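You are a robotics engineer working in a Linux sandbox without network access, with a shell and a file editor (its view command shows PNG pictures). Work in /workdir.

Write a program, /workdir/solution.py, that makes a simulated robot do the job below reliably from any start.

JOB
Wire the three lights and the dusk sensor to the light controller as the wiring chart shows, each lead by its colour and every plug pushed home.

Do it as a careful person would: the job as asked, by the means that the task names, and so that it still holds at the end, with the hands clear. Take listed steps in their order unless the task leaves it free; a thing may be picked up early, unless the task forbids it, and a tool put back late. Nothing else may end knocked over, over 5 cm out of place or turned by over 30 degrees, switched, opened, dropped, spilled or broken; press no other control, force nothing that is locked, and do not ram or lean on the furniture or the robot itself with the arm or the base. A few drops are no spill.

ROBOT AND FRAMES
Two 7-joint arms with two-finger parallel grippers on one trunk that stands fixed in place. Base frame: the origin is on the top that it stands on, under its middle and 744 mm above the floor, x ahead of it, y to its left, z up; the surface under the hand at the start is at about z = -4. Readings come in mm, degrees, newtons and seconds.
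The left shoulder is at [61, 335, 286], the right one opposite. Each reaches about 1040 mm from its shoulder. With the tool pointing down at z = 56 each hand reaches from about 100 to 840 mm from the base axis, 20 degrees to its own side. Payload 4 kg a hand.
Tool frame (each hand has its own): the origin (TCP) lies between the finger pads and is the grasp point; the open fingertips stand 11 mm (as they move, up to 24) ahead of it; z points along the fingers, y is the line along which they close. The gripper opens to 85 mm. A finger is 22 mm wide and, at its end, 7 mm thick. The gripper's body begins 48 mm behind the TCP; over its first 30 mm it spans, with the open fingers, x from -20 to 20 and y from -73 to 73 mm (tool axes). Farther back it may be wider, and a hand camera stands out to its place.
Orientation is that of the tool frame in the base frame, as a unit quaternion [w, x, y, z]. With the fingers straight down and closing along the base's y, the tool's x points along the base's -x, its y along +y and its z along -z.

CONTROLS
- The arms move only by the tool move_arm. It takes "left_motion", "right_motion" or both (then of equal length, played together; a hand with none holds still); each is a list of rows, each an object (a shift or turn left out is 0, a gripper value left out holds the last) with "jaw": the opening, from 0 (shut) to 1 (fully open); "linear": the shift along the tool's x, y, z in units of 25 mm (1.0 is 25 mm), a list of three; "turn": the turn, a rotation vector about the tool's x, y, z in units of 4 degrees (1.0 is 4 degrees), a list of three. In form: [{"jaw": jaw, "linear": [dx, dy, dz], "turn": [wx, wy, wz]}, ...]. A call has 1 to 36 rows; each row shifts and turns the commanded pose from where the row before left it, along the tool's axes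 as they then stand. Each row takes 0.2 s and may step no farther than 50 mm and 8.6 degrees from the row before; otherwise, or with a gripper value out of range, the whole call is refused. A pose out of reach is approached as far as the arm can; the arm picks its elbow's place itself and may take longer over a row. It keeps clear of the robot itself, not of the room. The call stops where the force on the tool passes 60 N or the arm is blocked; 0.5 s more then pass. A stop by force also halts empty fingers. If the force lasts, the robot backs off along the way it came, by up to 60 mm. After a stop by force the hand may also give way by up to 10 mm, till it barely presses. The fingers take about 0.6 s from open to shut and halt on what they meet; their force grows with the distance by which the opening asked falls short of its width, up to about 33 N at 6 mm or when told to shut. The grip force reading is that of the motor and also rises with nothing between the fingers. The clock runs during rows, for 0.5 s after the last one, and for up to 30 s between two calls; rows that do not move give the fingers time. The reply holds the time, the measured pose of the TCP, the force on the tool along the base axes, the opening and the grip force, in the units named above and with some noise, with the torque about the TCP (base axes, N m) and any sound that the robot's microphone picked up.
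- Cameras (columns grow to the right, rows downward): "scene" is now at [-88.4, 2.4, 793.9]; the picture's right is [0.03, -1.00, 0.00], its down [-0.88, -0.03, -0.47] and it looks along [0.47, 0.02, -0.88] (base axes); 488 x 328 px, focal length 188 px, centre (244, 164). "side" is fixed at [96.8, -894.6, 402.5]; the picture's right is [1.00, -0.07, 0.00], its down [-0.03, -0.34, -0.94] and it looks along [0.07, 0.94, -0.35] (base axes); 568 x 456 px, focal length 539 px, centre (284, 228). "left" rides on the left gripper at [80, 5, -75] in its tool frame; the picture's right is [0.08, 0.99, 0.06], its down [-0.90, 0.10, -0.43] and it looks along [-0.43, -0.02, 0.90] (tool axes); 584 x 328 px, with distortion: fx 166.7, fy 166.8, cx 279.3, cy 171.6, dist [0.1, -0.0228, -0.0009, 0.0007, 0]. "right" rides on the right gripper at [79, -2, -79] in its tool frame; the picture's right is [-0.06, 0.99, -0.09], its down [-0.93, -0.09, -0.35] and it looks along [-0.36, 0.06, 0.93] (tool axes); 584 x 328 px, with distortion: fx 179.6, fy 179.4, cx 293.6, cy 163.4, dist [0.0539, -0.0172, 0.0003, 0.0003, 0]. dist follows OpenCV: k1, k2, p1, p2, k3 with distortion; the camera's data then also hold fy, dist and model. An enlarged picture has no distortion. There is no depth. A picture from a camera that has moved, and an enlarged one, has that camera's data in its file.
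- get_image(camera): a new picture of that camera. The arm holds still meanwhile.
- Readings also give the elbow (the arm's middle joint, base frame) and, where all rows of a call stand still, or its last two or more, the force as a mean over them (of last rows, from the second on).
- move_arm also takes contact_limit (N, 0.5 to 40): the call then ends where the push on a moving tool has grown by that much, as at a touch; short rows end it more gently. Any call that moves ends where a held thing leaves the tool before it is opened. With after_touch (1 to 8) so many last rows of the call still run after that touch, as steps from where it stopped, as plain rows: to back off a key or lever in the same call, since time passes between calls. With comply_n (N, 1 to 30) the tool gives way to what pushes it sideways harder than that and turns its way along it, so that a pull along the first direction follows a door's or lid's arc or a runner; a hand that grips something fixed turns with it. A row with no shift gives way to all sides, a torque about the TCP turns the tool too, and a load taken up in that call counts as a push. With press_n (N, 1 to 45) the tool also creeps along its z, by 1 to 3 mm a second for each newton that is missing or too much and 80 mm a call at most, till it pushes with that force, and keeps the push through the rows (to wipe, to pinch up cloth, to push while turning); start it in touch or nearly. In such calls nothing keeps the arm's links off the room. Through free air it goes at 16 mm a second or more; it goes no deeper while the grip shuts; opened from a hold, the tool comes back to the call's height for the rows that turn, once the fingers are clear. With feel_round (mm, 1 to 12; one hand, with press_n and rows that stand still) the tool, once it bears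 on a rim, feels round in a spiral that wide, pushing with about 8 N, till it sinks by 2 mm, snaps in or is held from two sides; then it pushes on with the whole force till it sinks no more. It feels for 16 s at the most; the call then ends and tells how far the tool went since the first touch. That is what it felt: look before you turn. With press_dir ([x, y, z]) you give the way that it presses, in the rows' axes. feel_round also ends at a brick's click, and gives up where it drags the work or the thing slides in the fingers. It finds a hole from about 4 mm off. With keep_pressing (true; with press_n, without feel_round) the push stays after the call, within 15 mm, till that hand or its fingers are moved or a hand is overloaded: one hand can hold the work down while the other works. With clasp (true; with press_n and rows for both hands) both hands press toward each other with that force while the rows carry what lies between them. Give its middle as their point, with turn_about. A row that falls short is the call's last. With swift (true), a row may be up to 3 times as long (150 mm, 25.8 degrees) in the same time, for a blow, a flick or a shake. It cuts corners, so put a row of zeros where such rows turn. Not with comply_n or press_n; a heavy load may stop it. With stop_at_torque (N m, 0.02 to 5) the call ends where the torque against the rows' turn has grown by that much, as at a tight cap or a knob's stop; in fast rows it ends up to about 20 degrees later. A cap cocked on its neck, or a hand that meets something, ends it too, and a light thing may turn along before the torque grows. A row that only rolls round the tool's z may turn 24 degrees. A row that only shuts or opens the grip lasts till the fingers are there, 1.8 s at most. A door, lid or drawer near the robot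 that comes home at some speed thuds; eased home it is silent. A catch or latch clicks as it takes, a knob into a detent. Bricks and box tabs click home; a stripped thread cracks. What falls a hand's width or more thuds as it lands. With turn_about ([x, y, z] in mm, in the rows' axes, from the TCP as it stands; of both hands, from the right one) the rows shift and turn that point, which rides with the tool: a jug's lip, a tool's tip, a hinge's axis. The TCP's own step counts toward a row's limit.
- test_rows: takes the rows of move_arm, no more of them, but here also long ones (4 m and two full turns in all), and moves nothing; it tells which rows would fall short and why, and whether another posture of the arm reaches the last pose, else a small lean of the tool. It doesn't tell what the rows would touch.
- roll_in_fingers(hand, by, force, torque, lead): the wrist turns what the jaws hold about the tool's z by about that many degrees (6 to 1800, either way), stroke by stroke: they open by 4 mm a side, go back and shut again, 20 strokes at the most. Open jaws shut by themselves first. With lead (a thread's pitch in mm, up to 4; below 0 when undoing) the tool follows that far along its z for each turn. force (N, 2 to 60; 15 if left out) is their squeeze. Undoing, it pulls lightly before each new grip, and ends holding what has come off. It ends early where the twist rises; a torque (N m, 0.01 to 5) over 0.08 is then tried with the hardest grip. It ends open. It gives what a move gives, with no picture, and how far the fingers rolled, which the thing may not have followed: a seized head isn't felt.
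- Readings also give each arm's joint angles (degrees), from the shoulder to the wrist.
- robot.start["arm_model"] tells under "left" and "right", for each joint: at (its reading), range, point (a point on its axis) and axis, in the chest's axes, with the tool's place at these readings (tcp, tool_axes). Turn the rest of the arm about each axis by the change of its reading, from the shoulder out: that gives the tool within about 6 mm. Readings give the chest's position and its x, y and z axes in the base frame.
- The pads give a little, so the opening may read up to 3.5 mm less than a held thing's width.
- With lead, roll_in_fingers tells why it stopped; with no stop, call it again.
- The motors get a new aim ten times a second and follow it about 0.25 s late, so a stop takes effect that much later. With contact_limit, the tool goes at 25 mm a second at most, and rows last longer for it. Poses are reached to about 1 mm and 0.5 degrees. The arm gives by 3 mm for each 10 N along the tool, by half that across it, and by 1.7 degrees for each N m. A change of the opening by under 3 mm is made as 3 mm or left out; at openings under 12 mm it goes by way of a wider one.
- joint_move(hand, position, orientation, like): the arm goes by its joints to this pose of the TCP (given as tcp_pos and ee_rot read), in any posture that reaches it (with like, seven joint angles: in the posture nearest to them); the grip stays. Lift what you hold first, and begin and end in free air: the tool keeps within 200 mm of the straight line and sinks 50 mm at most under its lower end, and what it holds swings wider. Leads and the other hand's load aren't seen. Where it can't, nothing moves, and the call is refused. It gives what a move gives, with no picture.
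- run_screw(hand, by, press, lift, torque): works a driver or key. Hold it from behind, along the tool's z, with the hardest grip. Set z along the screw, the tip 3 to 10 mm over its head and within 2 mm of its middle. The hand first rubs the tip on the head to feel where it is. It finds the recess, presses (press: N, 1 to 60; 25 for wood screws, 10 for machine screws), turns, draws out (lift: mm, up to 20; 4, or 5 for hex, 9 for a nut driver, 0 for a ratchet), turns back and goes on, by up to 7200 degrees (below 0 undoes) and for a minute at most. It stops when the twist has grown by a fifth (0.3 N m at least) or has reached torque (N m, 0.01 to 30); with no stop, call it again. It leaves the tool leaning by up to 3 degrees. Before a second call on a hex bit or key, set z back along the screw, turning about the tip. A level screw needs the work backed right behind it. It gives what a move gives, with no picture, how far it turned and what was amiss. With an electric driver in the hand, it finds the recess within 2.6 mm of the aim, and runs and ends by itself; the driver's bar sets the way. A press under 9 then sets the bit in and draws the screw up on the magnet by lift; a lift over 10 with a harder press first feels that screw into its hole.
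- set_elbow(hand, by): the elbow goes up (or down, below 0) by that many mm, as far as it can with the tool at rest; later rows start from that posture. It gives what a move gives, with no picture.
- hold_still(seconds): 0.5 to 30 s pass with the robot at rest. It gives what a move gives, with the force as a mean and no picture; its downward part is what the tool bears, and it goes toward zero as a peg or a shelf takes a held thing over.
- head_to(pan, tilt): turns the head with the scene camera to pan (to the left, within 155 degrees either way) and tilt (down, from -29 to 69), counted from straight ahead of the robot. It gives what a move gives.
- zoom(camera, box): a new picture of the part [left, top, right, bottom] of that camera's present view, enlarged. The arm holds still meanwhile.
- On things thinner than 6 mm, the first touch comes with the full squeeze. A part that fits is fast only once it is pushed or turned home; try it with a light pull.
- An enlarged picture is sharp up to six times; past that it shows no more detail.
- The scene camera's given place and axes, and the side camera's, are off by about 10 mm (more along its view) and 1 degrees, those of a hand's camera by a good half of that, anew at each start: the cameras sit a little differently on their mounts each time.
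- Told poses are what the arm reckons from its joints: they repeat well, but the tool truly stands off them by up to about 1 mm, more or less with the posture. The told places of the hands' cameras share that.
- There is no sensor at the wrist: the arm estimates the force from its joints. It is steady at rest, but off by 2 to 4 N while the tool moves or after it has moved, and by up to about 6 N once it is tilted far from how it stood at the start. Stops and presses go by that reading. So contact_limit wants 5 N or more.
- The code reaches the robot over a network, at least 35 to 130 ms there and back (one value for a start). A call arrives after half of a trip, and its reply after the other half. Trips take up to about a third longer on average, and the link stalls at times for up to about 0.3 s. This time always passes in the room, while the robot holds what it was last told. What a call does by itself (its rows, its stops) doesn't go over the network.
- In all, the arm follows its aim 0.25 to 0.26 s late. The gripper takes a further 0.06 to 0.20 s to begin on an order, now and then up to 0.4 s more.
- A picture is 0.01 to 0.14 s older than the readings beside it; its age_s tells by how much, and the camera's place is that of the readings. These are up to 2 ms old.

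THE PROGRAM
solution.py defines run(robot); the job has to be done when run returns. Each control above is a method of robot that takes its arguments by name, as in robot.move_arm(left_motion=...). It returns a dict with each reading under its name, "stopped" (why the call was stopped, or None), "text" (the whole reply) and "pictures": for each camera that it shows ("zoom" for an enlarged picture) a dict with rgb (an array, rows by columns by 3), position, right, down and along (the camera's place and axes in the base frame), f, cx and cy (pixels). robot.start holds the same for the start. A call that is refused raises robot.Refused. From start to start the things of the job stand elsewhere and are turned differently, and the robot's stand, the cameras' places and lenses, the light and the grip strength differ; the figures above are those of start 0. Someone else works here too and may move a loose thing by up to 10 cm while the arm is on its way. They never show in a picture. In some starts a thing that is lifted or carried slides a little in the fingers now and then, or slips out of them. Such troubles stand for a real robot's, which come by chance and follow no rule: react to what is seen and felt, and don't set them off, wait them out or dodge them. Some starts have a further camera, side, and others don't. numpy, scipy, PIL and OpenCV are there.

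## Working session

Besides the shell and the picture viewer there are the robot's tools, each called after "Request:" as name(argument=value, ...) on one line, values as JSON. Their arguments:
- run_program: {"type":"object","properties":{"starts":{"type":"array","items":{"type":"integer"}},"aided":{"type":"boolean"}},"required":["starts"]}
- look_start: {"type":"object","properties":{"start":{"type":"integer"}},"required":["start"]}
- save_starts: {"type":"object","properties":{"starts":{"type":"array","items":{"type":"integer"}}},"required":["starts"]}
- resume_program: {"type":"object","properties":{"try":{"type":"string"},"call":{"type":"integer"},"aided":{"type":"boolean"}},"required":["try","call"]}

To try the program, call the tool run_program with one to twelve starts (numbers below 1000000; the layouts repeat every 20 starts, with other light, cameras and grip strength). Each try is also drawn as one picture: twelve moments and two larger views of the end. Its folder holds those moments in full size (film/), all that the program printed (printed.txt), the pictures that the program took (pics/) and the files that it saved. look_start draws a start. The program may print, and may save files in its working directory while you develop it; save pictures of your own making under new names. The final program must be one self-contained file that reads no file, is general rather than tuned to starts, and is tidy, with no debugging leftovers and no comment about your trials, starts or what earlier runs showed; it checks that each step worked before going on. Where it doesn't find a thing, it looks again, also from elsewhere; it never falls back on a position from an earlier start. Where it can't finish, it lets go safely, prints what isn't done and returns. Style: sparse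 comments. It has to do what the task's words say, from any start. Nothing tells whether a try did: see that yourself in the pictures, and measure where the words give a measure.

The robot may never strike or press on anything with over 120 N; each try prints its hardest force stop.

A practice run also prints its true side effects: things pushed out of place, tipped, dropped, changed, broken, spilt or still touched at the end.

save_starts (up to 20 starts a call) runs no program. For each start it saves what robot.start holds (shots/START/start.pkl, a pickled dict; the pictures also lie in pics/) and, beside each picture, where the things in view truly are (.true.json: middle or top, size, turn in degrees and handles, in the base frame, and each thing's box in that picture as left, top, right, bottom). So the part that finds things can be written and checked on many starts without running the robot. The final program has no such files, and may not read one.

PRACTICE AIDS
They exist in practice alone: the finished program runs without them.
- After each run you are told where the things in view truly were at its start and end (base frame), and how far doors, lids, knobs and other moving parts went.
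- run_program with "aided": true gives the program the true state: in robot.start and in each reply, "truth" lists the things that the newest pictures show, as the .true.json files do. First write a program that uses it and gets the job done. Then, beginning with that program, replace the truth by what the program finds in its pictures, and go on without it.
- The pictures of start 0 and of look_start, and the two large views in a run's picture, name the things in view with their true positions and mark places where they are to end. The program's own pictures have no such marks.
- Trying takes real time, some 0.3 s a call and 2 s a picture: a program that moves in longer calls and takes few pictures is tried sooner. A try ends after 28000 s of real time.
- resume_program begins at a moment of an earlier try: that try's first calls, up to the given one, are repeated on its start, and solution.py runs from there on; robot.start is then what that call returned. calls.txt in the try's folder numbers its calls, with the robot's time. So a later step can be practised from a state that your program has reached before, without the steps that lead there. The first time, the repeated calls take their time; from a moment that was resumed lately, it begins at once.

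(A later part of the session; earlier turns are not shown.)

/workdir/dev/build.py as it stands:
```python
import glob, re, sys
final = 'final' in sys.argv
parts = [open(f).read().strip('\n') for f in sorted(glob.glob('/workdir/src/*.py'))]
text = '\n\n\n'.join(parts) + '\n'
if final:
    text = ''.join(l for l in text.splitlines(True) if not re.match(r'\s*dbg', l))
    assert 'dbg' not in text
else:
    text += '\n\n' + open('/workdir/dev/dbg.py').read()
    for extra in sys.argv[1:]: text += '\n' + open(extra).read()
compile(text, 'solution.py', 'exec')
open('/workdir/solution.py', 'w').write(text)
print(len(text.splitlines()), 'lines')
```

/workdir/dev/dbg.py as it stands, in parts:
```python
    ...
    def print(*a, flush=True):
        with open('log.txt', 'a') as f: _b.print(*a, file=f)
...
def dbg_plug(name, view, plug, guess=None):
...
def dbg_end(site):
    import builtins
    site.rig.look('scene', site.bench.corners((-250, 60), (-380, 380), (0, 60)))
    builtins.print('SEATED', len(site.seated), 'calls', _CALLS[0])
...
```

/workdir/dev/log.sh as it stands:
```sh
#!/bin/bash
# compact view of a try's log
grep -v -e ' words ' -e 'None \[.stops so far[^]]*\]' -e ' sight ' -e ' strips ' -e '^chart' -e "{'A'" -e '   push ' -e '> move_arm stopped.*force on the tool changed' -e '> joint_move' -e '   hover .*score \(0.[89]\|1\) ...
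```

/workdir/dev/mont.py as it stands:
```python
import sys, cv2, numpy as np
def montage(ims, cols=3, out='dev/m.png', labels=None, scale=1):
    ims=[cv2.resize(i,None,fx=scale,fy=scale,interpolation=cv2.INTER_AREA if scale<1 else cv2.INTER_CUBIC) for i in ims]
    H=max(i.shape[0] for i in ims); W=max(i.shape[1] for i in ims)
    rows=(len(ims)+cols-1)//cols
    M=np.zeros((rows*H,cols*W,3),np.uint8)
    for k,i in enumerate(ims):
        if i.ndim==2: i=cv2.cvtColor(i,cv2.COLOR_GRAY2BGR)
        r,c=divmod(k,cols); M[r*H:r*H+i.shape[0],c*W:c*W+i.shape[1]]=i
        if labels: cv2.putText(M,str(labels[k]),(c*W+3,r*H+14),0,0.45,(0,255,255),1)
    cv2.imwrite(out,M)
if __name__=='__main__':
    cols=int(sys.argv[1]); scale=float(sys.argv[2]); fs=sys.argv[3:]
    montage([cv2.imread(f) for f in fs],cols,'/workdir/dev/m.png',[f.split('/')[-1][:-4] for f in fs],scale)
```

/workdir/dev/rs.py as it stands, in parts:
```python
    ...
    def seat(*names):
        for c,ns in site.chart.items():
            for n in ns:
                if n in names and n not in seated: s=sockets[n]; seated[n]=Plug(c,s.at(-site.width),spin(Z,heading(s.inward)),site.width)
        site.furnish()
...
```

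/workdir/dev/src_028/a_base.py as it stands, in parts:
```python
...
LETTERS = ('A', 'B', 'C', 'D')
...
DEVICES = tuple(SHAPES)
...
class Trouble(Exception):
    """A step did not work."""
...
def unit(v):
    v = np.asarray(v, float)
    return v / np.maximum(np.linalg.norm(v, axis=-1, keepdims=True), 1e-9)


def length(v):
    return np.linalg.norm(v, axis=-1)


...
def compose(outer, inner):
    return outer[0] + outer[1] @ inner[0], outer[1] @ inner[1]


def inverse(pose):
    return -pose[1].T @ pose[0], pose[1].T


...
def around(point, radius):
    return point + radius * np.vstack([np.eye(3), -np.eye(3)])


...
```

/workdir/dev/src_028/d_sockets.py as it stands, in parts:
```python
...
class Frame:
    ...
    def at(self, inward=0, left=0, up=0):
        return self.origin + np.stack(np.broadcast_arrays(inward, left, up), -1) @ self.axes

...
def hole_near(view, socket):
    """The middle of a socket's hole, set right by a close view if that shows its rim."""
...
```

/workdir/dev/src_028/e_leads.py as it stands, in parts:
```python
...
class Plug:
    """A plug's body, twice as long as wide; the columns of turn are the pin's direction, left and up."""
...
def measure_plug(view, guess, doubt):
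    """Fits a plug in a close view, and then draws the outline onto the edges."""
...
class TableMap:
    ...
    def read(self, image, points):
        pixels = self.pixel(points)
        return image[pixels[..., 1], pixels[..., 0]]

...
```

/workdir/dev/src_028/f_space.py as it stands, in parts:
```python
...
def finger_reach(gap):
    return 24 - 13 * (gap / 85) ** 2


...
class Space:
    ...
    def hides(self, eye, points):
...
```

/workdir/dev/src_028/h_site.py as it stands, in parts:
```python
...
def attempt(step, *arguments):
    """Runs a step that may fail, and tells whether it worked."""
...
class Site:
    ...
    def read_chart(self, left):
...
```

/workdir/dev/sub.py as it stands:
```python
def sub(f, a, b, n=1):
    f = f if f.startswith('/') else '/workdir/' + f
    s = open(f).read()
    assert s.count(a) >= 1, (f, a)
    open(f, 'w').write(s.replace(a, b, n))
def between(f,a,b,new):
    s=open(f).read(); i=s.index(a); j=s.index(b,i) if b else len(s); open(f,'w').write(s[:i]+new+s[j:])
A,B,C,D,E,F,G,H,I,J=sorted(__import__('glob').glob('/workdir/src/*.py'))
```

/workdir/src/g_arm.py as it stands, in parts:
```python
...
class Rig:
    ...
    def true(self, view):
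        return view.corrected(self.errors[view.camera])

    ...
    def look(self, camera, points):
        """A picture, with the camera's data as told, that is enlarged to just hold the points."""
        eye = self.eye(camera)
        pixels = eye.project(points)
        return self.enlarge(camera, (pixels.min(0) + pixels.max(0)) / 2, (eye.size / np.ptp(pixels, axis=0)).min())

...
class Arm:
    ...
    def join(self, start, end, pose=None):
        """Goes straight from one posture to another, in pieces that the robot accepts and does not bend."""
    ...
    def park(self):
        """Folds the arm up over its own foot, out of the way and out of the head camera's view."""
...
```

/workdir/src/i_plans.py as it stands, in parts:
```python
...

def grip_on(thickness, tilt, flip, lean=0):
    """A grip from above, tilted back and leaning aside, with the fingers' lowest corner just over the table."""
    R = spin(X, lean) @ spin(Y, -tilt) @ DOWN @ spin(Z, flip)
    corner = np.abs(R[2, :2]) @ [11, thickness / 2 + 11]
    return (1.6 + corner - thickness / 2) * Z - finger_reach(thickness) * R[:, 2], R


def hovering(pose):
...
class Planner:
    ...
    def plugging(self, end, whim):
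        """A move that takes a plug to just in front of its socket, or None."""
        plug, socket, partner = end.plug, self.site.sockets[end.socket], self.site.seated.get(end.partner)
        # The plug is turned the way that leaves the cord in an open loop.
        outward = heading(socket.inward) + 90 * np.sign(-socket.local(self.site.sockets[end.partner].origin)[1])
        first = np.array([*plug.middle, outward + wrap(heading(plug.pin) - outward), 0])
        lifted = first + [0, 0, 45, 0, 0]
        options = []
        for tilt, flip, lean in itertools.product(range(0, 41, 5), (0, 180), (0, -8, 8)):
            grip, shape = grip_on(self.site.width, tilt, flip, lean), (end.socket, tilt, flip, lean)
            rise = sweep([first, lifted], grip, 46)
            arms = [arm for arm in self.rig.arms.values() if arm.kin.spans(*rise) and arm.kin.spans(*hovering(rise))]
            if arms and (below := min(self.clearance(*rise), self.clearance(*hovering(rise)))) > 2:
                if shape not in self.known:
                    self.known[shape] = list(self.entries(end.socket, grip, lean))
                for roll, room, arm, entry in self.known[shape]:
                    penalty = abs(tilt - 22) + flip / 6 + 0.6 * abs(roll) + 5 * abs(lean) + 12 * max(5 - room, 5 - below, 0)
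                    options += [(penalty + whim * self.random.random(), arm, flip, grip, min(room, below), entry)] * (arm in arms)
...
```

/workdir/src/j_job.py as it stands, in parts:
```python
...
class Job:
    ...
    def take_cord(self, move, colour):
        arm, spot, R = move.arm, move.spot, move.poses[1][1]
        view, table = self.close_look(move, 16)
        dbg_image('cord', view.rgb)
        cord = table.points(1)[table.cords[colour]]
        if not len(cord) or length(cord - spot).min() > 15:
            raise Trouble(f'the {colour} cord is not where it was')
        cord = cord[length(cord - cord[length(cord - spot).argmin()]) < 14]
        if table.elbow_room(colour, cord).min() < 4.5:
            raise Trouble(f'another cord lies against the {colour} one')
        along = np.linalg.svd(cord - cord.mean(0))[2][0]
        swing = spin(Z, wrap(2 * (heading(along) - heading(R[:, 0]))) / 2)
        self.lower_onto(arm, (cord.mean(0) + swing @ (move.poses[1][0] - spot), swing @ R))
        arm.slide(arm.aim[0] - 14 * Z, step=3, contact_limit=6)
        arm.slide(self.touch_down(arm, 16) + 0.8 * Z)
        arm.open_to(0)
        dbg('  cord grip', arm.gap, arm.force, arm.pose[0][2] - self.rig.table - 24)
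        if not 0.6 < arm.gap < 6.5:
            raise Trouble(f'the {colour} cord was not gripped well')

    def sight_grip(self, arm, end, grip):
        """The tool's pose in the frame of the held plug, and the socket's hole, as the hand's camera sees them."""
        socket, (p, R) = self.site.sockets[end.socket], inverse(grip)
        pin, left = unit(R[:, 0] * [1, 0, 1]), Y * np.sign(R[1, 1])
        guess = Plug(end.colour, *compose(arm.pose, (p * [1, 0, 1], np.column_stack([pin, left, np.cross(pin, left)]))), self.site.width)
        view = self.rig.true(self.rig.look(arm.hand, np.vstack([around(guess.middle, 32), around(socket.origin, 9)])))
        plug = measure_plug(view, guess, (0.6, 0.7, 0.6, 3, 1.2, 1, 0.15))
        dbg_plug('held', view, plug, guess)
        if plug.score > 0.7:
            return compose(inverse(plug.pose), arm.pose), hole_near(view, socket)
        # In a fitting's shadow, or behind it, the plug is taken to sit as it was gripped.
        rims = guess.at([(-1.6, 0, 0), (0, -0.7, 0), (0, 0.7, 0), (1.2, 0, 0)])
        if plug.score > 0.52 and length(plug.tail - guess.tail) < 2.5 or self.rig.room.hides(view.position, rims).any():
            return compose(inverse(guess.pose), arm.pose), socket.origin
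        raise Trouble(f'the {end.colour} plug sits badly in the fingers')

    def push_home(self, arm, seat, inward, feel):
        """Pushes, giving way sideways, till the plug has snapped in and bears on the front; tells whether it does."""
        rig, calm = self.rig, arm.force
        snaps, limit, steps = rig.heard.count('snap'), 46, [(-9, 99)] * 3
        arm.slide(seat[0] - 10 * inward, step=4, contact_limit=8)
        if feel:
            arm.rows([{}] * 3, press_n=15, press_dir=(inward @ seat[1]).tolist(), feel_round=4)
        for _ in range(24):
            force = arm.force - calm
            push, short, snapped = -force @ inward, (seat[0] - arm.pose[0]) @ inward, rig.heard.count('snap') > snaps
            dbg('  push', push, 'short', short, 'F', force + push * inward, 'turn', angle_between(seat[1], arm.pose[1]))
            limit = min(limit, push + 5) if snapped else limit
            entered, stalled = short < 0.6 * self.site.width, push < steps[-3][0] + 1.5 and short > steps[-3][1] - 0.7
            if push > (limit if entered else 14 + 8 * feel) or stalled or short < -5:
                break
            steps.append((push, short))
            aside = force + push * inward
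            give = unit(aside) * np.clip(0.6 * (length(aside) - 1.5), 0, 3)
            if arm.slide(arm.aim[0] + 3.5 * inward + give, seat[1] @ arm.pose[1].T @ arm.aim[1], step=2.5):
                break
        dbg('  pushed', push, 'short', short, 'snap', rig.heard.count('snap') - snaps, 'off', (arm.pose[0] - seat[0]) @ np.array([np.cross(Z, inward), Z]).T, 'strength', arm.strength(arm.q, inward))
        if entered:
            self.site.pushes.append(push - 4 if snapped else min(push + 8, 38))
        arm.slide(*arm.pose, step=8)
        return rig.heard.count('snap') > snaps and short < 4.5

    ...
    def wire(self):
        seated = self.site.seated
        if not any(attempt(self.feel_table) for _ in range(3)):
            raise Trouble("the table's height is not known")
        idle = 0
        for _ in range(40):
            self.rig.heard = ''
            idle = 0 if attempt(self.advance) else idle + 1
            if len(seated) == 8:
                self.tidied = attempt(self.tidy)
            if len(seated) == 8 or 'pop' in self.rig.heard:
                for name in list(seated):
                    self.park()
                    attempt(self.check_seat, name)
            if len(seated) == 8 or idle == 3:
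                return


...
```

```bash
cd /workdir && for d in runs/029_*; do echo -n "$(basename $d | cut -c10-): moves $(grep -c ' try .* [lr] t' $d/log.txt) clear $(grep -c '] clear ' $d/log.txt) $(grep -o 'heard: [a-z]*' $d/log.txt | sort | uniq -c | tr -s ' \n' ' ') shakes $(grep -c shake $d/log.txt) |"; grep -E '^(the|a |no |another|something|there)' $d/log.txt | sed -e 's/\(red\|blue\|yellow\|white\|left\|right\) //' -e 's/: stopped.*//' -e 's/^the //' | sort | uniq -c | tr -s ' \n' ' '; echo; done; bash dev/log.sh 029_start296 120 | grep -v -e 'snag.*[eu]e$' -e brace -e 'hole 0' | head -75
```

```text
281: moves 20 clear 1  8 heard: snap  shakes 1 | 4 another cord lies against the one 1 chart cannot be read 
282: moves 17 clear 0  8 heard: snap  shakes 0 | 1 cord was not gripped well 
283: moves 11 clear 0  8 heard: snap  shakes 0 |
285: moves 34 clear 0  8 heard: snap 1 heard: thud  shakes 1 | 7 a cord lies over the plug 1 chart cannot be read 1 cord is not where it was 3 cord was not gripped well 1 hand was stopped 
289: moves 16 clear 1  8 heard: snap  shakes 0 | 1 a cord lies over the plug 
291: moves 19 clear 0  8 heard: snap  shakes 1 | 1 a cord lies over the plug 1 hand was stopped 
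293: moves 16 clear 4  8 heard: snap  shakes 1 | 1 cord was not gripped well 1 hand was stopped 1 plug was not gripped well 
296: moves 19 clear 1  8 heard: snap  shakes 0 | 1 chart cannot be read 1 cord was not gripped well 1 hand was stopped 1 plug does not go into C 2 plug does not go into SENSOR 
297: moves 17 clear 0  8 heard: snap  shakes 0 | 1 a cord lies over the plug 1 a lead may still lie against the robot 2 hand finds no place to look from 
298: moves 13 clear 2  8 heard: snap  shakes 1 | 1 hand was stopped 
317: moves 31 clear 2  8 heard: snap  shakes 1 | 3 a cord lies over the plug 1 a lead may still lie against the robot 1 arm finds no free way 2 cord is not where it was 1 cord was not gripped well 2 hand finds no place to look from 1 plug does not go into C 1 there is no room for the fingers 
337: moves 19 clear 0  8 heard: snap  shakes 1 | 1 a cord lies over the plug 1 a lead may still lie against the robot 1 arm finds no free way 2 hand finds no place to look from 
the chart cannot be read
[87] snag SPOT 0.0 False
[87] draw white SPOT at 143 C [-80 -156] > [-114 162] s29 w-50 to [-101 19] then 66 snag 0 l t0 l-6 c54 n12 h69 6
[137] try white SPOT plug l t10 l0 r-20 c76 n12 h90
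[203] try white D plug l t20 l0 r-10 c45 n13 h92
[266] snag SENSOR 0.0 False
[266] draw yellow SENSOR at 0 P [-158 -262] > [-93 -31] s0 w-13 to [-93 -31] then 95 snag 0 l t30F l-0 c55 n11 h70 3
[310] try yellow SENSOR plug l t10F l-0 r-35 c167 n23 h90
[342] held yellow score 0.42 fill 0.87 w 16.7 [-0.6 0.6 0.2] [0.6 -5.4 -0.4] true None
[349] pushed 15.49 short 10.46 snap 0 off [-2.2 -0.9] strength 37.51
[353] held yellow score 0.45 fill 0.9 w 16.7 [-0.5 0.7 0.2] [0.7 -5.2 -0.3] true None
[356] > move_arm None ['the left tool went since the first touch: [0.1, -0.5, 1.1]']
[362] pushed 24.19 short 10.57 snap 0 off [-2.4 0.3] strength 37.49
[366] ease left off [8.5 1.6 -0.4] 0.73 F [0.6 -1 0 ] q [83.5 74.2 31.3 38.5 -40.5 37.5 -63 ] plan None
[367] held yellow score 0.3 fill 0.03 w 16.71 [-0.1 0.9 0 ] [0.1 -5.8 -0.3] true None
[368] ease left off [6.2 0.6 0.8] 0.46 F [-3.4 -1.8 -0.6] q [83.6 73 30.7 40.2 -40.7 37.1 -62 ] plan None
[370] > move_arm None ['the left tool went since the first touch: [0.1, -1.3, -0.6]']
[377] pushed 22.31 short 10.75 snap 0 off [-1.9 -0.3] strength 37.49
the yellow plug does not go into SENSOR
[427] try yellow SENSOR plug l t10F l-0 r-40 c169 n21 h110
[457] held yellow score 0.65 fill 0.7 w 17.12 [0.9 0.9 -0.6] [-0.5 5.8 0.1] true None
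[470] > move_arm  the arm was blocked
[470] pushed 23.79 short 5.23 snap 0 off [2.9 2.4] strength 37.8
[478] held yellow score 0.61 fill 0.67 w 17.12 [1 1 -0.6] [-0.5 5.7 -0 ] true None
[481] > move_arm  it sank and bears again, or is held from two sides
[491] > move_arm  the arm was blocked
[491] pushed 24.54 short 5.33 snap 0 off [3.1 2.2] strength 37.81
[499] held yellow score 0.66 fill 0.73 w 17.13 [0.5 1 -0.4] [-0.6 5.4 0 ] true None
[502] > move_arm  it sank and bears again, or is held from two sides
[512] > move_arm  the arm was blocked
[512] pushed 24.16 short 5.73 snap 0 off [2.9 2.2] strength 37.78
the yellow plug does not go into SENSOR
[562] try yellow SENSOR plug l t5 l0 r-40 c222 n22 h95
[599] ease left off [1.1 0.3 10 ] 1.37 F [0.1 6.6 9.6] q [86.3 71.8 31.2 70.4 38.3 -32.7 35.7] plan None
[600] hop off left [84 72.4 27.3 69.9 37.3 -33.2 39.5] [85.6 71.5 29.7 70.4 38 -32.1 37.3] [1.1 0.3 10 ]
[615] > move_arm  the arm was blocked
[615] pushed 27.27 short 3.22 snap 0 off [0.9 -0.3] strength 34.43
[629] > move_arm  it sank and bears again, or is held from two sides
[640] > move_arm  the arm was blocked
[667] try yellow C plug l t10 l0 c45 n12 h90
[709] > move_arm  the arm was blocked (hand on something outside)
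[709] pushed 39.13 short 0.16 snap 0 off [-0.4 -0.9] strength 45.88
[719] > move_arm None ['the left tool went since the first touch: [3.3, -0.6, 0.5]', 'stops so far: 6']
[729] > move_arm  the arm was blocked (hand on something outside)
[729] pushed 41.43 short 0.37 snap 0 off [0 -1.2] strength 42.84
[740] > move_arm  it sank and bears again, or is held from two sides
[752] > move_arm  the arm was blocked (hand on something outside)
[752] pushed 40.56 short 0.83 snap 0 off [0.2 -1 ] strength 43.72
the yellow plug does not go into C
[790] try yellow C plug l t10 l0 c57 n7 h90
[850] try red STEP plug l t20 l0 c30 n12 h91
[903] draw red A at 0 P [-123 -291] > [-102 -235] s0 w-95 to [-102 -235] then 92 snag 0 l t30 l0 c99 n7 h70 1
[937] draw red A at 240 C [-143 -6] > [-98 230] s-23 w-41 to [-116 -10] then 42 snag 0 l t0 l0 c25 n11 h68 1
[948] cord grip 0.0 [1 -0.6 0.4] 2.74
the red cord was not gripped well
[977] draw red A at 0 P [-100 -238] > [-131 -289] s0 w-60 to [-131 -289] then 96 snag 0 r t-30 l0 c27 n7 h70 1
[1025] draw red A at 0 P [-129 -287] > [-114 -229] s0 w-28 to [-114 -229] then 82 snag 0 r t-30 l0 c32 n7 h70 2
[1066] try red A plug l t40 l0 r-5 c92 n13 h90
[1135] snag POST 0.0 False
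[1135] draw blue POST at 169 C [-215 33] > [-139 -46] s14 w-91 to [-221 103] then 58 snag 0 l t0 l0 c79 n8 h68 2
[1171] try blue POST plug l t25 l0 r20 c58 n15 h88
[1232] snag B 102.87 False
[1232] draw blue B at 173 C [-185 12] > [-101 237] s-11 w10 to [-152 71] then 33 snag 0 l t0F l-0 c50 n11 h68 1
[1266] try blue B plug l t20 l0 r5 c53 n8 h91
[1302] > move_arm  the arm was blocked
[1302] pushed 40.52 short 2.14 snap 0 off [-0.3 1.1] strength 44.78
[1311] > move_arm  it sank and bears again, or is held from two sides
[1323] > move_arm  the arm was blocked
[1340] stray red 117.75 117.75
[1345] stray blue 54.84 57.62
[1345] stray yellow 52.98 52.98
[1351] stray white 0.0 0.0
[1354] clear white 395 [-179 -37] > [-154 80] w103 l t0 l-6 c41 n8 h69
the left hand was stopped:  touch
[1384] stray red 117.75 117.75
```

```bash
cd /workdir && grep -e pushed runs/029_start296/log.txt | sed -e 's/ [0-9]*s\]/]/' -e 's/  */ /g' | grep 'snap 1'; awk -F'[][ ]' '($2>=457 && $2<=470) || ($2>=694 && $2<=709)' runs/029_start296/log.txt | grep -v -e 'None \[.stops so far: [0-9]*.\]$' | sed -e 's/ [0-9]*s\]/]/' -e 's/  */ /g' | cut -c1-110; python3 dev/mont.py 3 0.75 runs/029_start296/d0342*held.jpg runs/029_start296/d0457*held.jpg $(ls runs/029_start296/d069*held.jpg | head -1)
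```

```text
[171] pushed 26.21 short 0.19 snap 1 off [0.4 0.4] strength 43.62
[237] pushed 25.21 short 0.36 snap 1 off [0.6 0.8] strength 47.23
[640] pushed 24.15 short -0.3 snap 1 off [ 0.5 -0.2] strength 37.11
[825] pushed 34.29 short -1.53 snap 1 off [ 0.1 -0.8] strength 44.5
[877] pushed 20.68 short 0.31 snap 1 off [0.2 0.9] strength 69.93
[1103] pushed 31.74 short 0.21 snap 1 off [0.2 0.3] strength 47.08
[1202] pushed 28.77 short -2.97 snap 1 off [ 1.1 -0.6] strength 57.19
[1323] pushed 41.88 short 1.32 snap 1 off [0.1 0.3] strength 44.7
[457] held yellow score 0.65 fill 0.7 w 17.12 [ 0.9 0.9 -0.6] [-0.5 5.8 0.1] true None
[459] push -0.04 short 10.12 F [-0. 1.2 -1.4] turn 0.14
[460] push 2.84 short 10.11 F [-0.1 1.7 -1.6] turn 0.35
[461] push 7.19 short 10.12 F [-0.1 3.2 -1.1] turn 0.33
[462] push 9.89 short 10.01 F [-0.1 3.3 0.1] turn 0.35
[463] push 9.74 short 6.83 F [-0.3 7.6 3.8] turn 0.39
[464] push 10.94 short 6.32 F [-0.1 1.9 1.7] turn 0.79
[465] push 12.68 short 6.52 F [-0. 0.8 1.1] turn 0.19
[466] push 16.31 short 6.42 F [-0.1 2.9 2. ] turn 0.44
[467] push 19.18 short 6.24 F [-0.1 3.8 0.7] turn 0.58
[468] push 21.07 short 6.03 F [-0. 1.2 -0.8] turn 0.33
[469] push 23.79 short 5.23 F [-0.1 3.6 0.3] turn 0.5
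[470] > move_arm stopped in row 2 (left hand): the arm was blocked; the commanded pose is now the measured one
[470] pushed 23.79 short 5.23 snap 0 off [2.9 2.4] strength 37.8
[695] push -0.38 short 9.26 F [ 0. -0.5 -0.7] turn 0.06
[696] push 0.3 short 7.05 F [ 0. -0.1 -2.1] turn 0.06
[697] push 3.88 short 5.86 F [-0. 0.6 -1.8] turn 0.51
[698] push 7.37 short 4.75 F [-0. 0.9 -0.9] turn 0.24
[699] push 10.37 short 4.05 F [-0. 1.2 -0.9] turn 0.17
[700] push 12.93 short 3.26 F [-0.1 2.2 1.5] turn 0.3
[701] push 16.1 short 2.45 F [-0.1 3.3 2.1] turn 0.4
[702] push 19.19 short 2.45 F [-0. 0.6 0.4] turn 0.4
[703] push 22.76 short 1.16 F [-0.1 1.6 0.9] turn 0.53
[704] push 25.92 short 0.26 F [-0.1 2.8 1.5] turn 0.5
[705] push 29.25 short 0.36 F [-0.1 1.9 2.3] turn 0.22
[706] push 34.03 short 0.36 F [-0.1 2.5 1.6] turn 0.17
[707] push 37.28 short 0.25 F [-0. 1.1 1.9] turn 0.54
[708] push 39.13 short 0.16 F [ 0. -0.3 0.4] turn 0.61
[709] > move_arm stopped in row 2 (left hand): the arm was blocked (hand on something outside); the commanded 
[709] pushed 39.13 short 0.16 snap 0 off [-0.4 -0.9] strength 45.88
```

View /workdir/dev/m.png

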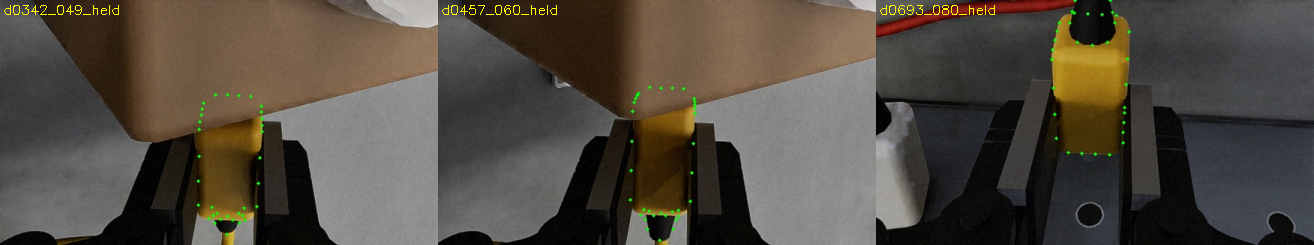

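```bash
cd /workdir && bash dev/log.sh 029_start285 105 | grep -v -e 'snag.*[eu]e$' -e brace -e 'hole 0' -e stray -e 'cord grip' | sed -e 's/ snag.*//' | tail -58 | head -56
```

```text
[449] try yellow C plug l t25 l0 r5 c26 n10 h94
[452] beside 2 8.88
a cord lies over the yellow plug
[471]
[471] draw yellow C at 84 C [-130 27] > [-229 75] s-66 w24 to [-146 93] then 20
[487] ease right off [0.9 -3.4 -2 ] 0.66 F [2.8 -5.6 2.4] q [79.7 39.2 -13.7 102.7 14 46.2 -90.7] plan No
[510] try yellow C plug r t15 l0 r10 c61 n9 h84
[513] hover yellow score 0.77 fill 1.0 w 15.77 [0.1 1.7 0.1] [3.5 -4.9 0.6] true None
[513] beside 2 3.28
a cord lies over the yellow plug
[533]
[533] draw yellow C at 58 C [-200 70] > [-128 -13] s70 w55 to [-139 44] then 21
[572] try yellow C plug r t20F l-0 c81 n7 h85
a cord lies over the yellow plug
[595]
[595] draw yellow C at 250 C [-166 -105] > [-133 -155] s5 w-16 to [-161 36] then 68
the yellow cord was not gripped well
[627]
[627] draw yellow C at 56 C [-158 36] > [-200 78] s-23 w38 to [-149 56] then 22
the yellow cord is not where it was
[652]
[652] draw yellow C at 226 C [-174 -81] > [-139 -130] s4 w-37 to [-161 36] then 68
the yellow cord was not gripped well
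[684] try red STEP plug r t30 l0 r10 c62 n11 h85
[740] draw red A at 94 C [-120 -129] > [-290 -138] s70 w-20 to [-200 -167] then 49
[763] shake [11.1 -112.7 202.6] [-0.7 -1.4 -1.9]
[790] try red A plug l t20 l0 r5 c44 n11 h85
a cord lies over the red plug
[814]
[814] draw red A at 86 C [-200 -159] > [-108 -220] s70 w-32 to [-142 -140] then 65
[830] ease left off [0.5 4 -1.8] 0.67 F [0.6 6.1 -2.1] q [91.3 48.6 26.1 83.5 -23.7 53.9 -152.9] plan Non
[853] try red A plug l t10 l0 c57 n11 h85
a cord lies over the red plug
[876]
[876] draw red A at 164 C [-89 -42] > [-132 -0] s19 w42 to [-96 -156] then 22
[912] try red A plug l t10 l0 r10 c40 n9 h84
the left hand was stopped:  touch
[946]
[946] draw red A at 241 C [-146 81] > [-88 314] s4 w78 to [-128 76] then 32
[986] try red A plug r t30 l8 r-8 c99 n8 h88
a cord lies over the red plug
[1009]
[1009] draw red A at 57 C [-132 97] > [-144 156] s4 w201 to [-114 107] then 34
the red cord was not gripped well
[1041] try yellow C plug l t20 l0 r5 c31 n9 h85
[1062] pushed 15.38 short 10.56 snap 0 off [0.8 2 ] strength 44.74
[1071] > move_arm None ['the left tool went since the first touch: [4.2, 1.2, 3.1]']
[1074] pushed 23.99 short 9.47 snap 0 off [0.3 2.2] strength 43.97
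[1079] ease left off [3.7 -3 -0.9] 0.97 F [-0.2 -0.6 -2.9] q [66.5 42.8 -23.6 120.1 70.8 50.1 36.5] plan 
[1084] > move_arm  it sank and bears again, or is held from two sides
[1113] try red A plug r t30 l0 r5 c50 n8 h85
[1161] draw blue POST at 0 P [-68 270] > [-83 212] s-45 w-141 to [-83 212] then 60
[1195] draw blue POST at 0 P [-85 227] > [-67 170] s-45 w-353 to [-67 170] then 57
[1230] draw blue POST at 417 C [-125 -62] > [-169 -163] s52 w-227 to [-77 135] then 65
[1262] try blue POST plug r t40 l-8 r63 c232 n12 h70
[1307] > move_arm None ['right hand out of reach, approached as far as the arm can: row 3 (row 3: joint 7
```

```bash
cd /workdir && python3 dev/mont.py 4 0.62 $(grep -B1 'a cord lies over' runs/029_start285/log.txt runs/029_start317/log.txt runs/029_start289/log.txt runs/029_start291/log.txt | grep beside | sed -e 's/log.txt-\[/ /' | awk '{printf "%sd%04d*hover.jpg\n",$1,$2}'); grep -B1 'a cord lies over' runs/029_start285/log.txt runs/029_start317/log.txt runs/029_start289/log.txt runs/029_start291/log.txt | grep -o 'beside.*' | tr '\n' ';';  awk -F'[][ ]' '($2>=1290 && $2<=1312)' runs/029_start285/log.txt | grep -v -e ' push ' | cut -c1-200
```

```text
beside 2 2.74;beside 2 8.88;beside 2 3.28;beside 1 0.0;beside 1 0.0;beside 1 0.0;beside 1 0.0;beside 1 0.0;beside 1 0.0;beside 2 5.19;beside 1 0.0;beside 1 0.0;[1297 2330s]   > move_arm None ['heard: snap']
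[1299 2332s]   pushed 36.06 short 0.95 snap 1 off [-0.1  0.5] strength 49.51
[1307 2354s]   > move_arm None ['right hand out of reach, approached as far as the arm can: row 3 (row 3: joint 7 at its end (1 is at the shoulder); short by 11.0 mm and 1.0 degrees)']
[1308 2359s]   hop off right [ 26.8   0.8 -14.3  85.7 -44.9  19.9 147.9] [ 34.8   0.4  -6.3  86.2 -45.3  19.7 148.3] [-0.5 -0.5 -0.3]
```

View /workdir/dev/m.png

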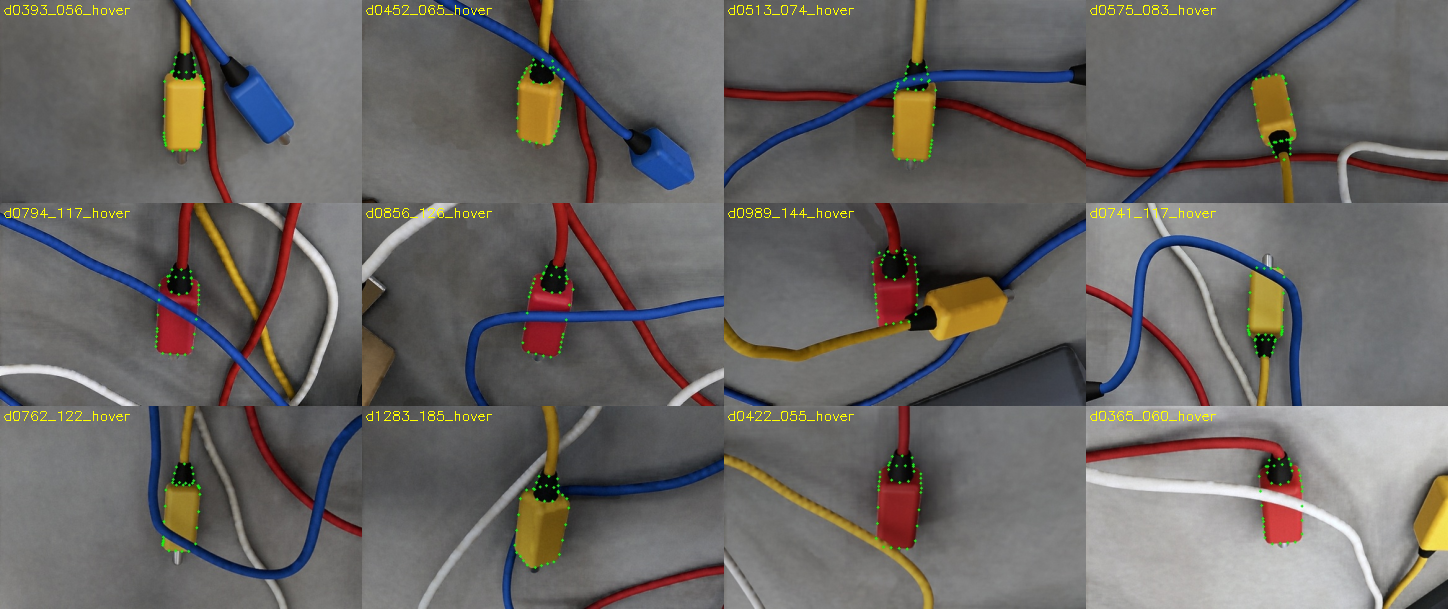

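```bash
cd /workdir && grep -H 'cord grip' runs/02[89]_*/log.txt | sed -e 's/runs\/\(.*\)\/log.txt:\[\([0-9]*\) [0-9]*s\] *cord grip/\1 \2/' -e 's/\[.*\]//' > /tmp/cg.txt; wc -l < /tmp/cg.txt; awk '$3<0.6||$3>6.5' /tmp/cg.txt | tr '\n' ';'; echo; awk '$3>=0.6&&$3<=6.5{printf "%s/%.1f ",$3,$4}' /tmp/cg.txt; python3 - <<'EOF'
import glob,os
fs=[]
for l in open('/tmp/cg.txt'):
    r,c,g,h=l.split()
    if not 0.6<=float(g)<=6.5:
        fs.append([f for f in sorted(glob.glob(f'/workdir/runs/{r}/*cord.jpg')) if int(os.path.basename(f)[1:5])<int(c)][-1])
os.system('python3 /workdir/dev/mont.py 4 0.55 '+' '.join(fs[:12]))
EOF
```

```text
139
028_start268 603 0.0  0.54;028_start268 641 0.4  0.44;028_start274 749 0.0  0.25;028_start275 427 0.0  3.44;028_start276 613 0.4  2.04;029_start282 612 0.4  1.64;029_start285 605 0.0  3.44;029_start285 662 0.0  3.24;029_start285 1019 0.0  3.84;029_start293 913 0.4  0.44;029_start296 948 0.0  2.74;029_start317 409 0.0  4.51;
0.8/1.9 1.3/1.4 2.6/-0.1 1.3/-0.2 2.6/-0.5 2.6/0.9 1.3/0.5 3.1/0.6 3.1/0.2 2.7/1.9 2.4/0.6 1.3/2.1 2.3/1.2 2.7/1.9 0.8/0.4 2.9/1.6 1.3/1.9 2.9/0.5 1.6/3.5 1.6/1.6 2.7/1.0 2.0/0.5 1.2/1.7 1.2/0.5 1.6/0.5 2.4/1.0 0.8/0.5 1.2/1.8 1.2/0.5 3.3/0.6 2.7/0.4 1.5/1.6 2.7/0.6 2.7/0.5 1.2/1.7 2.1/-0.0 2.4/-0.0 3.3/1.7 0.8/1.6 1.6/0.3 0.8/1.4 2.8/0.5 2.4/0.5 2.4/0.6 2.9/2.8 1.2/1.8 1.6/1.7 2.9/0.6 2.9/0.7 2.9/0.7 0.8/1.7 2.3/0.5 2.3/0.6 2.9/0.5 2.8/0.5 3.2/0.5 1.3/1.8 2.0/0.7 3.2/1.7 2.8/0.5 2.8/0.6 2.4/0.3 2.4/3.5 2.8/0.1 2.8/3.7 2.8/0.4 2.8/0.2 2.4/0.6 1.2/0.5 1.2/0.2 3.2/0.5 1.2/1.3 0.8/1.7 2.3/1.6 2.3/0.5 2.3/0.4 2.0/2.3 0.8/0.4 2.9/0.4 2.9/2.5 2.3/0.4 2.9/0.2 2.9/0.6 3.0/0.5 1.1/2.0 3.0/0.6 2.7/0.8 2.7/1.6 2.3/0.6 2.3/0.5 1.6/1.6 2.9/0.5 2.9/0.6 0.8/1.9 2.0/1.7 1.6/1.5 2.3/0.3 2.9/0.0 2.9/0.6 0.7/0.8 1.3/2.4 1.3/2.4 1.1/1.4 2.5/0.3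 2.8/0.2 2.8/1.5 1.6/1.8 1.9/0.9 2.9/3.0 1.3/2.0 2.7/0.6 2.7/0.8 1.6/3.9 1.1/0.7 2.7/3.5 1.1/1.7 2.4/1.9 3.3/0.7 3.3/0.4 1.5/1.4 1.1/1.8 2.9/0.5 2.0/1.7 1.0/1.8 2.8/0.5 1.0/1.6 2.8/0.5 
```

View /workdir/dev/m.png

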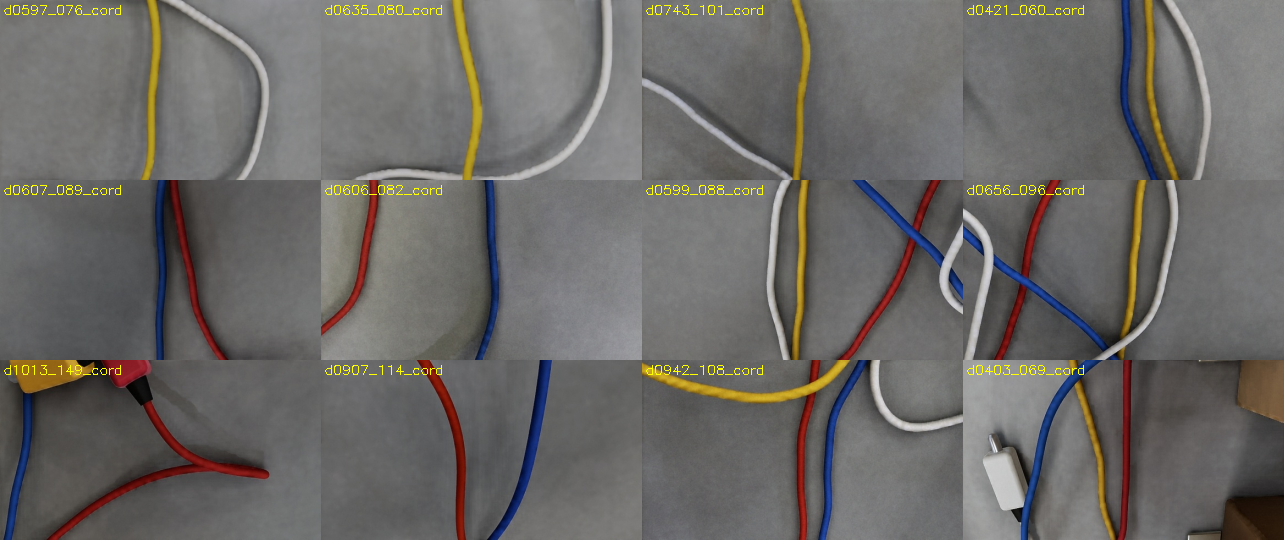

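```bash
cd /workdir && python3 - <<'EOF'
exec(open('dev/sub.py').read())
sub(J,'if not 0.6 < arm.gap < 6.5:','if not 0.2 < arm.gap < 6.5:')
sub(J,'for _ in range(40):','for _ in range(70):')
between(J,'''        socket, (p, R) = self.site.sockets[end.socket], inverse(grip)''','''    def push_home''','''        socket = self.site.sockets[end.socket]
        guess = Plug(end.colour, *compose(arm.pose, inverse(squared(grip))), self.site.width)
        view = self.rig.true(self.rig.look(arm.hand, np.vstack([around(guess.middle, 32), around(socket.origin, 9)])))
        plug = measure_plug(view, guess, (0.6, 0.7, 0.6, 3, 1.2, 1, 0.15))
        dbg_plug('held', view, plug, guess)
        grip = compose(inverse(plug.pose), arm.pose)
        if plug.score > 0.7:
            return grip, hole_near(view, socket)
        shaded = plug.score > 0.52 and length(plug.tail - guess.tail) < 3
        if shaded or self.rig.room.hides(view.position, guess.at([(-1.6, 0, 0), (0, -0.7, 0), (0, 0.7, 0), (1.2, 0, 0)])).any():
            return squared(grip), socket.origin
        raise Trouble(f'the {end.colour} plug sits badly in the fingers')

''')
sub(I,'''def grip_on(thickness, tilt, flip, lean=0):''','''def grip_on(thickness, tilt, flip, lean=0, back=0):''')
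sub(I,'''* Z - finger_reach(thickness) * R[:, 2], R

''','''* Z - back * X - finger_reach(thickness) * R[:, 2], R


def squared(grip):
    """The grip once the pads have centred the plug and turned it flat against them."""
    p, R = inverse(grip)
    pin, left = unit(R[:, 0] * [1, 0, 1]), Y * np.sign(R[1, 1])
    return inverse((p * [1, 0, 1], np.column_stack([pin, left, np.cross(pin, left)])))

''')
sub(I,'''grip_on(self.site.width, tilt, flip, lean), (end''','''grip_on(self.site.width, tilt, flip, lean, 2.5 - tilt / 20), (end''')
EOF
python3 dev/build.py; cat src/c_chart.py | sed -n '45,99p'; for r in 029_start281 029_start285 029_start296 028_start276; do grep -B2 -A2 'chart cannot' runs/$r/log.txt | grep -v strips | cut -c1-330 | head -3; done
```

```text
2274 lines
    hull = view.on_plane(cv2.convexHull(pixels.astype('i4'))[:, 0], middle)
    edges = np.roll(hull, -1, 0) - hull
    edges = edges[(length(edges) > 30) & (np.abs(unit(edges) @ along) > 0.98)]
    right = unit(np.sign(edges @ np.cross(inward, Z)) @ edges)
    down = spin(right, -30) @ -Z
    flat = (view.on_plane(pixels, middle, np.cross(right, down)) - middle) @ np.array([right, down]).T
    (left, top), (end, _) = np.percentile(flat, [0.3, 99.7], axis=0)
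    step = (end - left) / 400
    return view.sample(grid(middle, right, down, left + step * np.arange(400), top + step * np.arange(300)))


def symbol_colour(patch):
    strengths = [np.median(tint(patch, colour)) for colour in COLOURS[:3]] + [0.3]
    return COLOURS[int(np.argmax(strengths))]


def read_chart(view, inward):
    """Gives each colour's controller letter and device."""
    sheet = chart_sheet(view, inward)
    bright = sheet.max(-1)
    ink = 1 - bright / np.percentile(bright[:, 100:390], 75, axis=1, keepdims=True)
    dark = (ink > 0.35) & (np.ptp(sheet, axis=-1) < 0.45 * bright + 10)
    panels = blobs(cv2.morphologyEx(ndimage.binary_fill_holes(dark[:275, :130]).astype('u1'), cv2.MORPH_OPEN, disc(21)), 5000)
    if not panels:
        raise Trouble('the chart cannot be read')
    (left, top), (right, bottom) = panels[0].min(0), panels[0].max(0)
    print_on_panel = ink[top + 4:bottom - 3, left + 10:right - 9] < 0.3
    glyphs = sorted(blobs(print_on_panel, 80)[:4], key=lambda glyph: glyph[:, 1].mean())
    if len(glyphs) < 4:
        raise Trouble('the chart cannot be read')
    letters, words, starts, ends = [], [], [], []
    for glyph in glyphs:
        (x0, y0), (x1, y1) = glyph.min(0), glyph.max(0)
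        row = top + 4 + (y0 + y1) // 2
        letters.append(print_on_panel[y0:y1 + 1, x0:x1 + 1])
        starts.append(symbol_colour(sheet[row - 4:row + 5, right + 5:right + 14]))
        ends.append(symbol_colour(sheet[row - 4:row + 5, 258:267]))
        words.append(word_ink(ink[row - 17:row + 18, 276:392]))
    dbg_image('chart', sheet)
    letters, words = read_words(letters, LETTERS), read_words(words, DEVICES)
    if len(set(starts)) < 4 or len(set(ends)) < 4 or None in letters + words:
        raise Trouble('the chart cannot be read')
    return {colour: (letters[starts.index(colour)], words[ends.index(colour)]) for colour in starts}


def word_ink(ink):
    """Keeps the lettering and drops the frame round it."""
    word, ink = np.zeros(ink.shape), blur(ink, 0.8)
    for pixels in blobs(ink > 0.55 * np.percentile(ink, 97), 25):
        rows = pixels[:, 1]
        if 10 < np.ptp(rows) < 29 and abs(rows.mean() - len(ink) / 2) < 8 and np.ptp(pixels[:, 0]) > 5:
            word[rows, pixels[:, 0]] = 1
    return word


[9 12s] words ('A', 'B', 'C', 'D') [[0.19, -0.32, -0.06, -0.34], [-0.22, 0.87, 0.55, 0.7], [0.2, -0.23, 0.09, -0.18], [-0.31, 0.54, 0.52, 0.84]]
[9 12s] words ('POST', 'STEP', 'SPOT', 'SENSOR') [[0.0, 0.0, 0.0, 0.0], [0.95, 0.04, 0.44, -0.05], [0.0, 0.0, 0.0, 0.0], [0.39, 0.24, 0.88, -0.05]]
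the chart cannot be read
[8 12s] words ('A', 'B', 'C', 'D') [[0.91, -0.31, -0.3, -0.4], [-0.1, 0.72, 0.56, 0.53], [-0.06, -0.21, 0.09, -0.2], [-0.35, 0.65, 0.6, 0.91]]
[8 12s] words ('POST', 'STEP', 'SPOT', 'SENSOR') [[0.13, 0.93, 0.35, 0.28], [0.95, 0.05, 0.45, -0.05], [0.0, 0.0, 0.0, 0.0], [0.38, 0.29, 0.89, -0.01]]
the chart cannot be read
[9 12s] words ('A', 'B', 'C', 'D') [[0.91, -0.27, -0.26, -0.34], [-0.15, 0.8, 0.53, 0.63], [-0.06, -0.22, 0.07, -0.22], [-0.36, 0.6, 0.58, 0.89]]
[9 12s] words ('POST', 'STEP', 'SPOT', 'SENSOR') [[0.11, 0.92, 0.33, 0.28], [0.96, 0.06, 0.44, -0.08], [0.0, 0.0, 0.0, 0.0], [0.41, 0.26, 0.91, -0.04]]
the chart cannot be read
[8 8s] words ('A', 'B', 'C', 'D') [[0.91, -0.31, -0.28, -0.38], [-0.12, 0.8, 0.51, 0.62], [-0.37, 0.58, 0.55, 0.89], [0.03, -0.21, -0.04, -0.17]]
[8 8s] words ('POST', 'STEP', 'SPOT', 'SENSOR') [[0.13, 0.89, 0.33, 0.3], [0.91, -0.02, 0.4, -0.07], [0.43, 0.32, 0.91, 0.02], [0.0, 0.0, 0.0, 0.0]]
the chart cannot be read
```

```bash
cd /workdir && python3 dev/mont.py 4 0.8 $(for r in 029_start281 029_start285 029_start296 028_start276; do ls runs/$r/*chart.jpg | head -1; done); grep -n -A8 '^def blobs' src/*.py | cut -c1-150; sed -n '1,36p' src/c_chart.py
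```

```text
src/b_view.py:88:def blobs(mask, least):
src/b_view.py-89-    """The pixels (column, row) of each connected patch, largest first."""
src/b_view.py-90-    _, labels, stats, _ = cv2.connectedComponentsWithStats(mask.astype('u1'))
src/b_view.py-91-    order = [i for i in np.argsort(-stats[:, 4]) if i and stats[i, 4] >= least]
src/b_view.py-92-    return [np.argwhere(labels == i)[:, ::-1] for i in order]
src/b_view.py-93-
src/b_view.py-94-
src/b_view.py-95-def oblong(points):
src/b_view.py-96-    """Middle, long direction, length and width of the rectangle round level points."""
# ---------------------------------------------------------------- the chart

def stamp(ink):
    rows, columns = np.nonzero(ink > 0.5)
    if len(rows) < 8:
        return np.zeros(24 * 72)
    patch = ink[rows.min():rows.max() + 1, columns.min():columns.max() + 1].astype('f4')
    patch = blur(cv2.resize(patch, (72, 24), interpolation=cv2.INTER_AREA), 1.5).ravel()
    return unit(patch - patch.mean())


def read_words(inks, words):
    """Tells which of the words each patch of ink spells, or None."""
    drawn = [cv2.putText(np.zeros((90, 320), 'u1'), word, (10, 65), cv2.FONT_HERSHEY_SIMPLEX, 2, 1, 6) for word in words]
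    match = np.array([stamp(ink) for ink in inks]) @ np.array([stamp(ink) for ink in drawn]).T
    rows, columns = linear_sum_assignment(-match)
    dbg('words', words, match.round(2).tolist())
    return [words[k] if match[row, k] > 0.45 else None for row, k in zip(rows, columns)]


def green_bands(view, height, gap):
    mask = cv2.morphologyEx((tint(blur(view.rgb, 0.7), 'green') > 0.2).astype('u1'), cv2.MORPH_CLOSE, disc(gap))
    return [(pixels, *oblong(view.on_plane(pixels, height * Z))) for pixels in blobs(mask, 12)
            if view.ray(pixels)[:, 2].max() < -0.3]


def controller_strips(view):
    """Green name strips on a grey lid, as misfit, middle and long direction, likeliest first."""
    found = []
    for _, middle, along, long, wide in green_bands(view, 72, 5):
        if 100 < long < 220 and 8 < wide < 45:
            lid = view.sample(grid(middle, along, np.cross(Z, along), np.linspace(-60, 60, 9), [-24, 24])) + 1
            grey = np.median(np.ptp(lid, axis=-1) / lid.max(-1), 1).max()
            uneven = abs(np.log(lid[0].mean() / lid[1].mean()))
            found.append((abs(long - 175) / 100 + grey + uneven + lid.mean() / 400 + length(middle) / 1000, middle, along))
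    return sorted(found, key=lambda strip: strip[0])
```

View /workdir/dev/m.png

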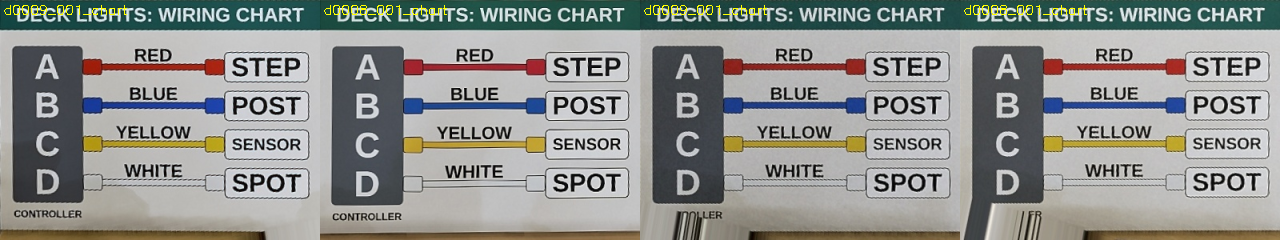

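```bash
cd /workdir && cat > dev/t33.py <<'EOF'
exec(open('/workdir/dev/lib.py').read())
def dbg(*a): W.append(a)
def dbg_image(*a): pass
bad=0;n=0;low=[]
for f in sorted(glob.glob('/workdir/runs/0[12]*/*chart.jpg')):
    im=cv2.imread(f)[...,::-1].astype('f4'); chart_sheet=lambda *a: im; n+=1; W=[]
    try:
        c=read_chart(None,None)
        assert c=={'red':('A','STEP'),'blue':('B','POST'),'yellow':('C','SENSOR'),'white':('D','SPOT')},(f,c)
        low.append(min(np.array(w[2]).max(1).min() for w in W))
    except Trouble as t: bad+=1; print(f[14:],t)
print(n,bad,np.sort(low)[:5].tolist())
EOF
python3 dev/t33.py | tail -12; python3 - <<'EOF'
exec(open('/workdir/dev/sub.py').read())
sub(C,'''    (left, top), (right, bottom) = panels[0].min(0), panels[0].max(0)
''','''    (left, right), (top, bottom) = (np.flatnonzero(counts > 0.6 * counts.max())[[0, -1]] for counts in map(np.bincount, panels[0].T))
''')
EOF
python3 dev/build.py; python3 dev/t33.py
```

```text
011_start213/d0009_001_chart.jpg the chart cannot be read
016_start238/d0008_001_chart.jpg the chart cannot be read
024_start247/d0008_001_chart.jpg the chart cannot be read
028_start276/d0008_001_chart.jpg the chart cannot be read
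029_start281/d0009_001_chart.jpg the chart cannot be read
029_start285/d0008_001_chart.jpg the chart cannot be read
029_start296/d0009_001_chart.jpg the chart cannot be read
78 7 [0.63, 0.65, 0.66, 0.66, 0.66]
2274 lines
011_start213/d0009_001_chart.jpg the chart cannot be read
024_start247/d0008_001_chart.jpg the chart cannot be read
78 2 [0.63, 0.65, 0.66, 0.66, 0.66]
```

```bash
cd /workdir && python3 dev/mont.py 4 0.8 runs/011_start213/d0009_001_chart.jpg runs/024_start247/d0008_001_chart.jpg; cat > dev/body.txt <<'EOF'
seat(*LETTERS, *DEVICES)
job.tidied = attempt(job.tidy)
for name in list(site.seated):
    job.park()
    attempt(job.check_seat, name)
job.park()
dbg_end(site)
EOF
python3 dev/rs.py 029_start297 909 dev/body.txt
```

```text
2274 lines
```

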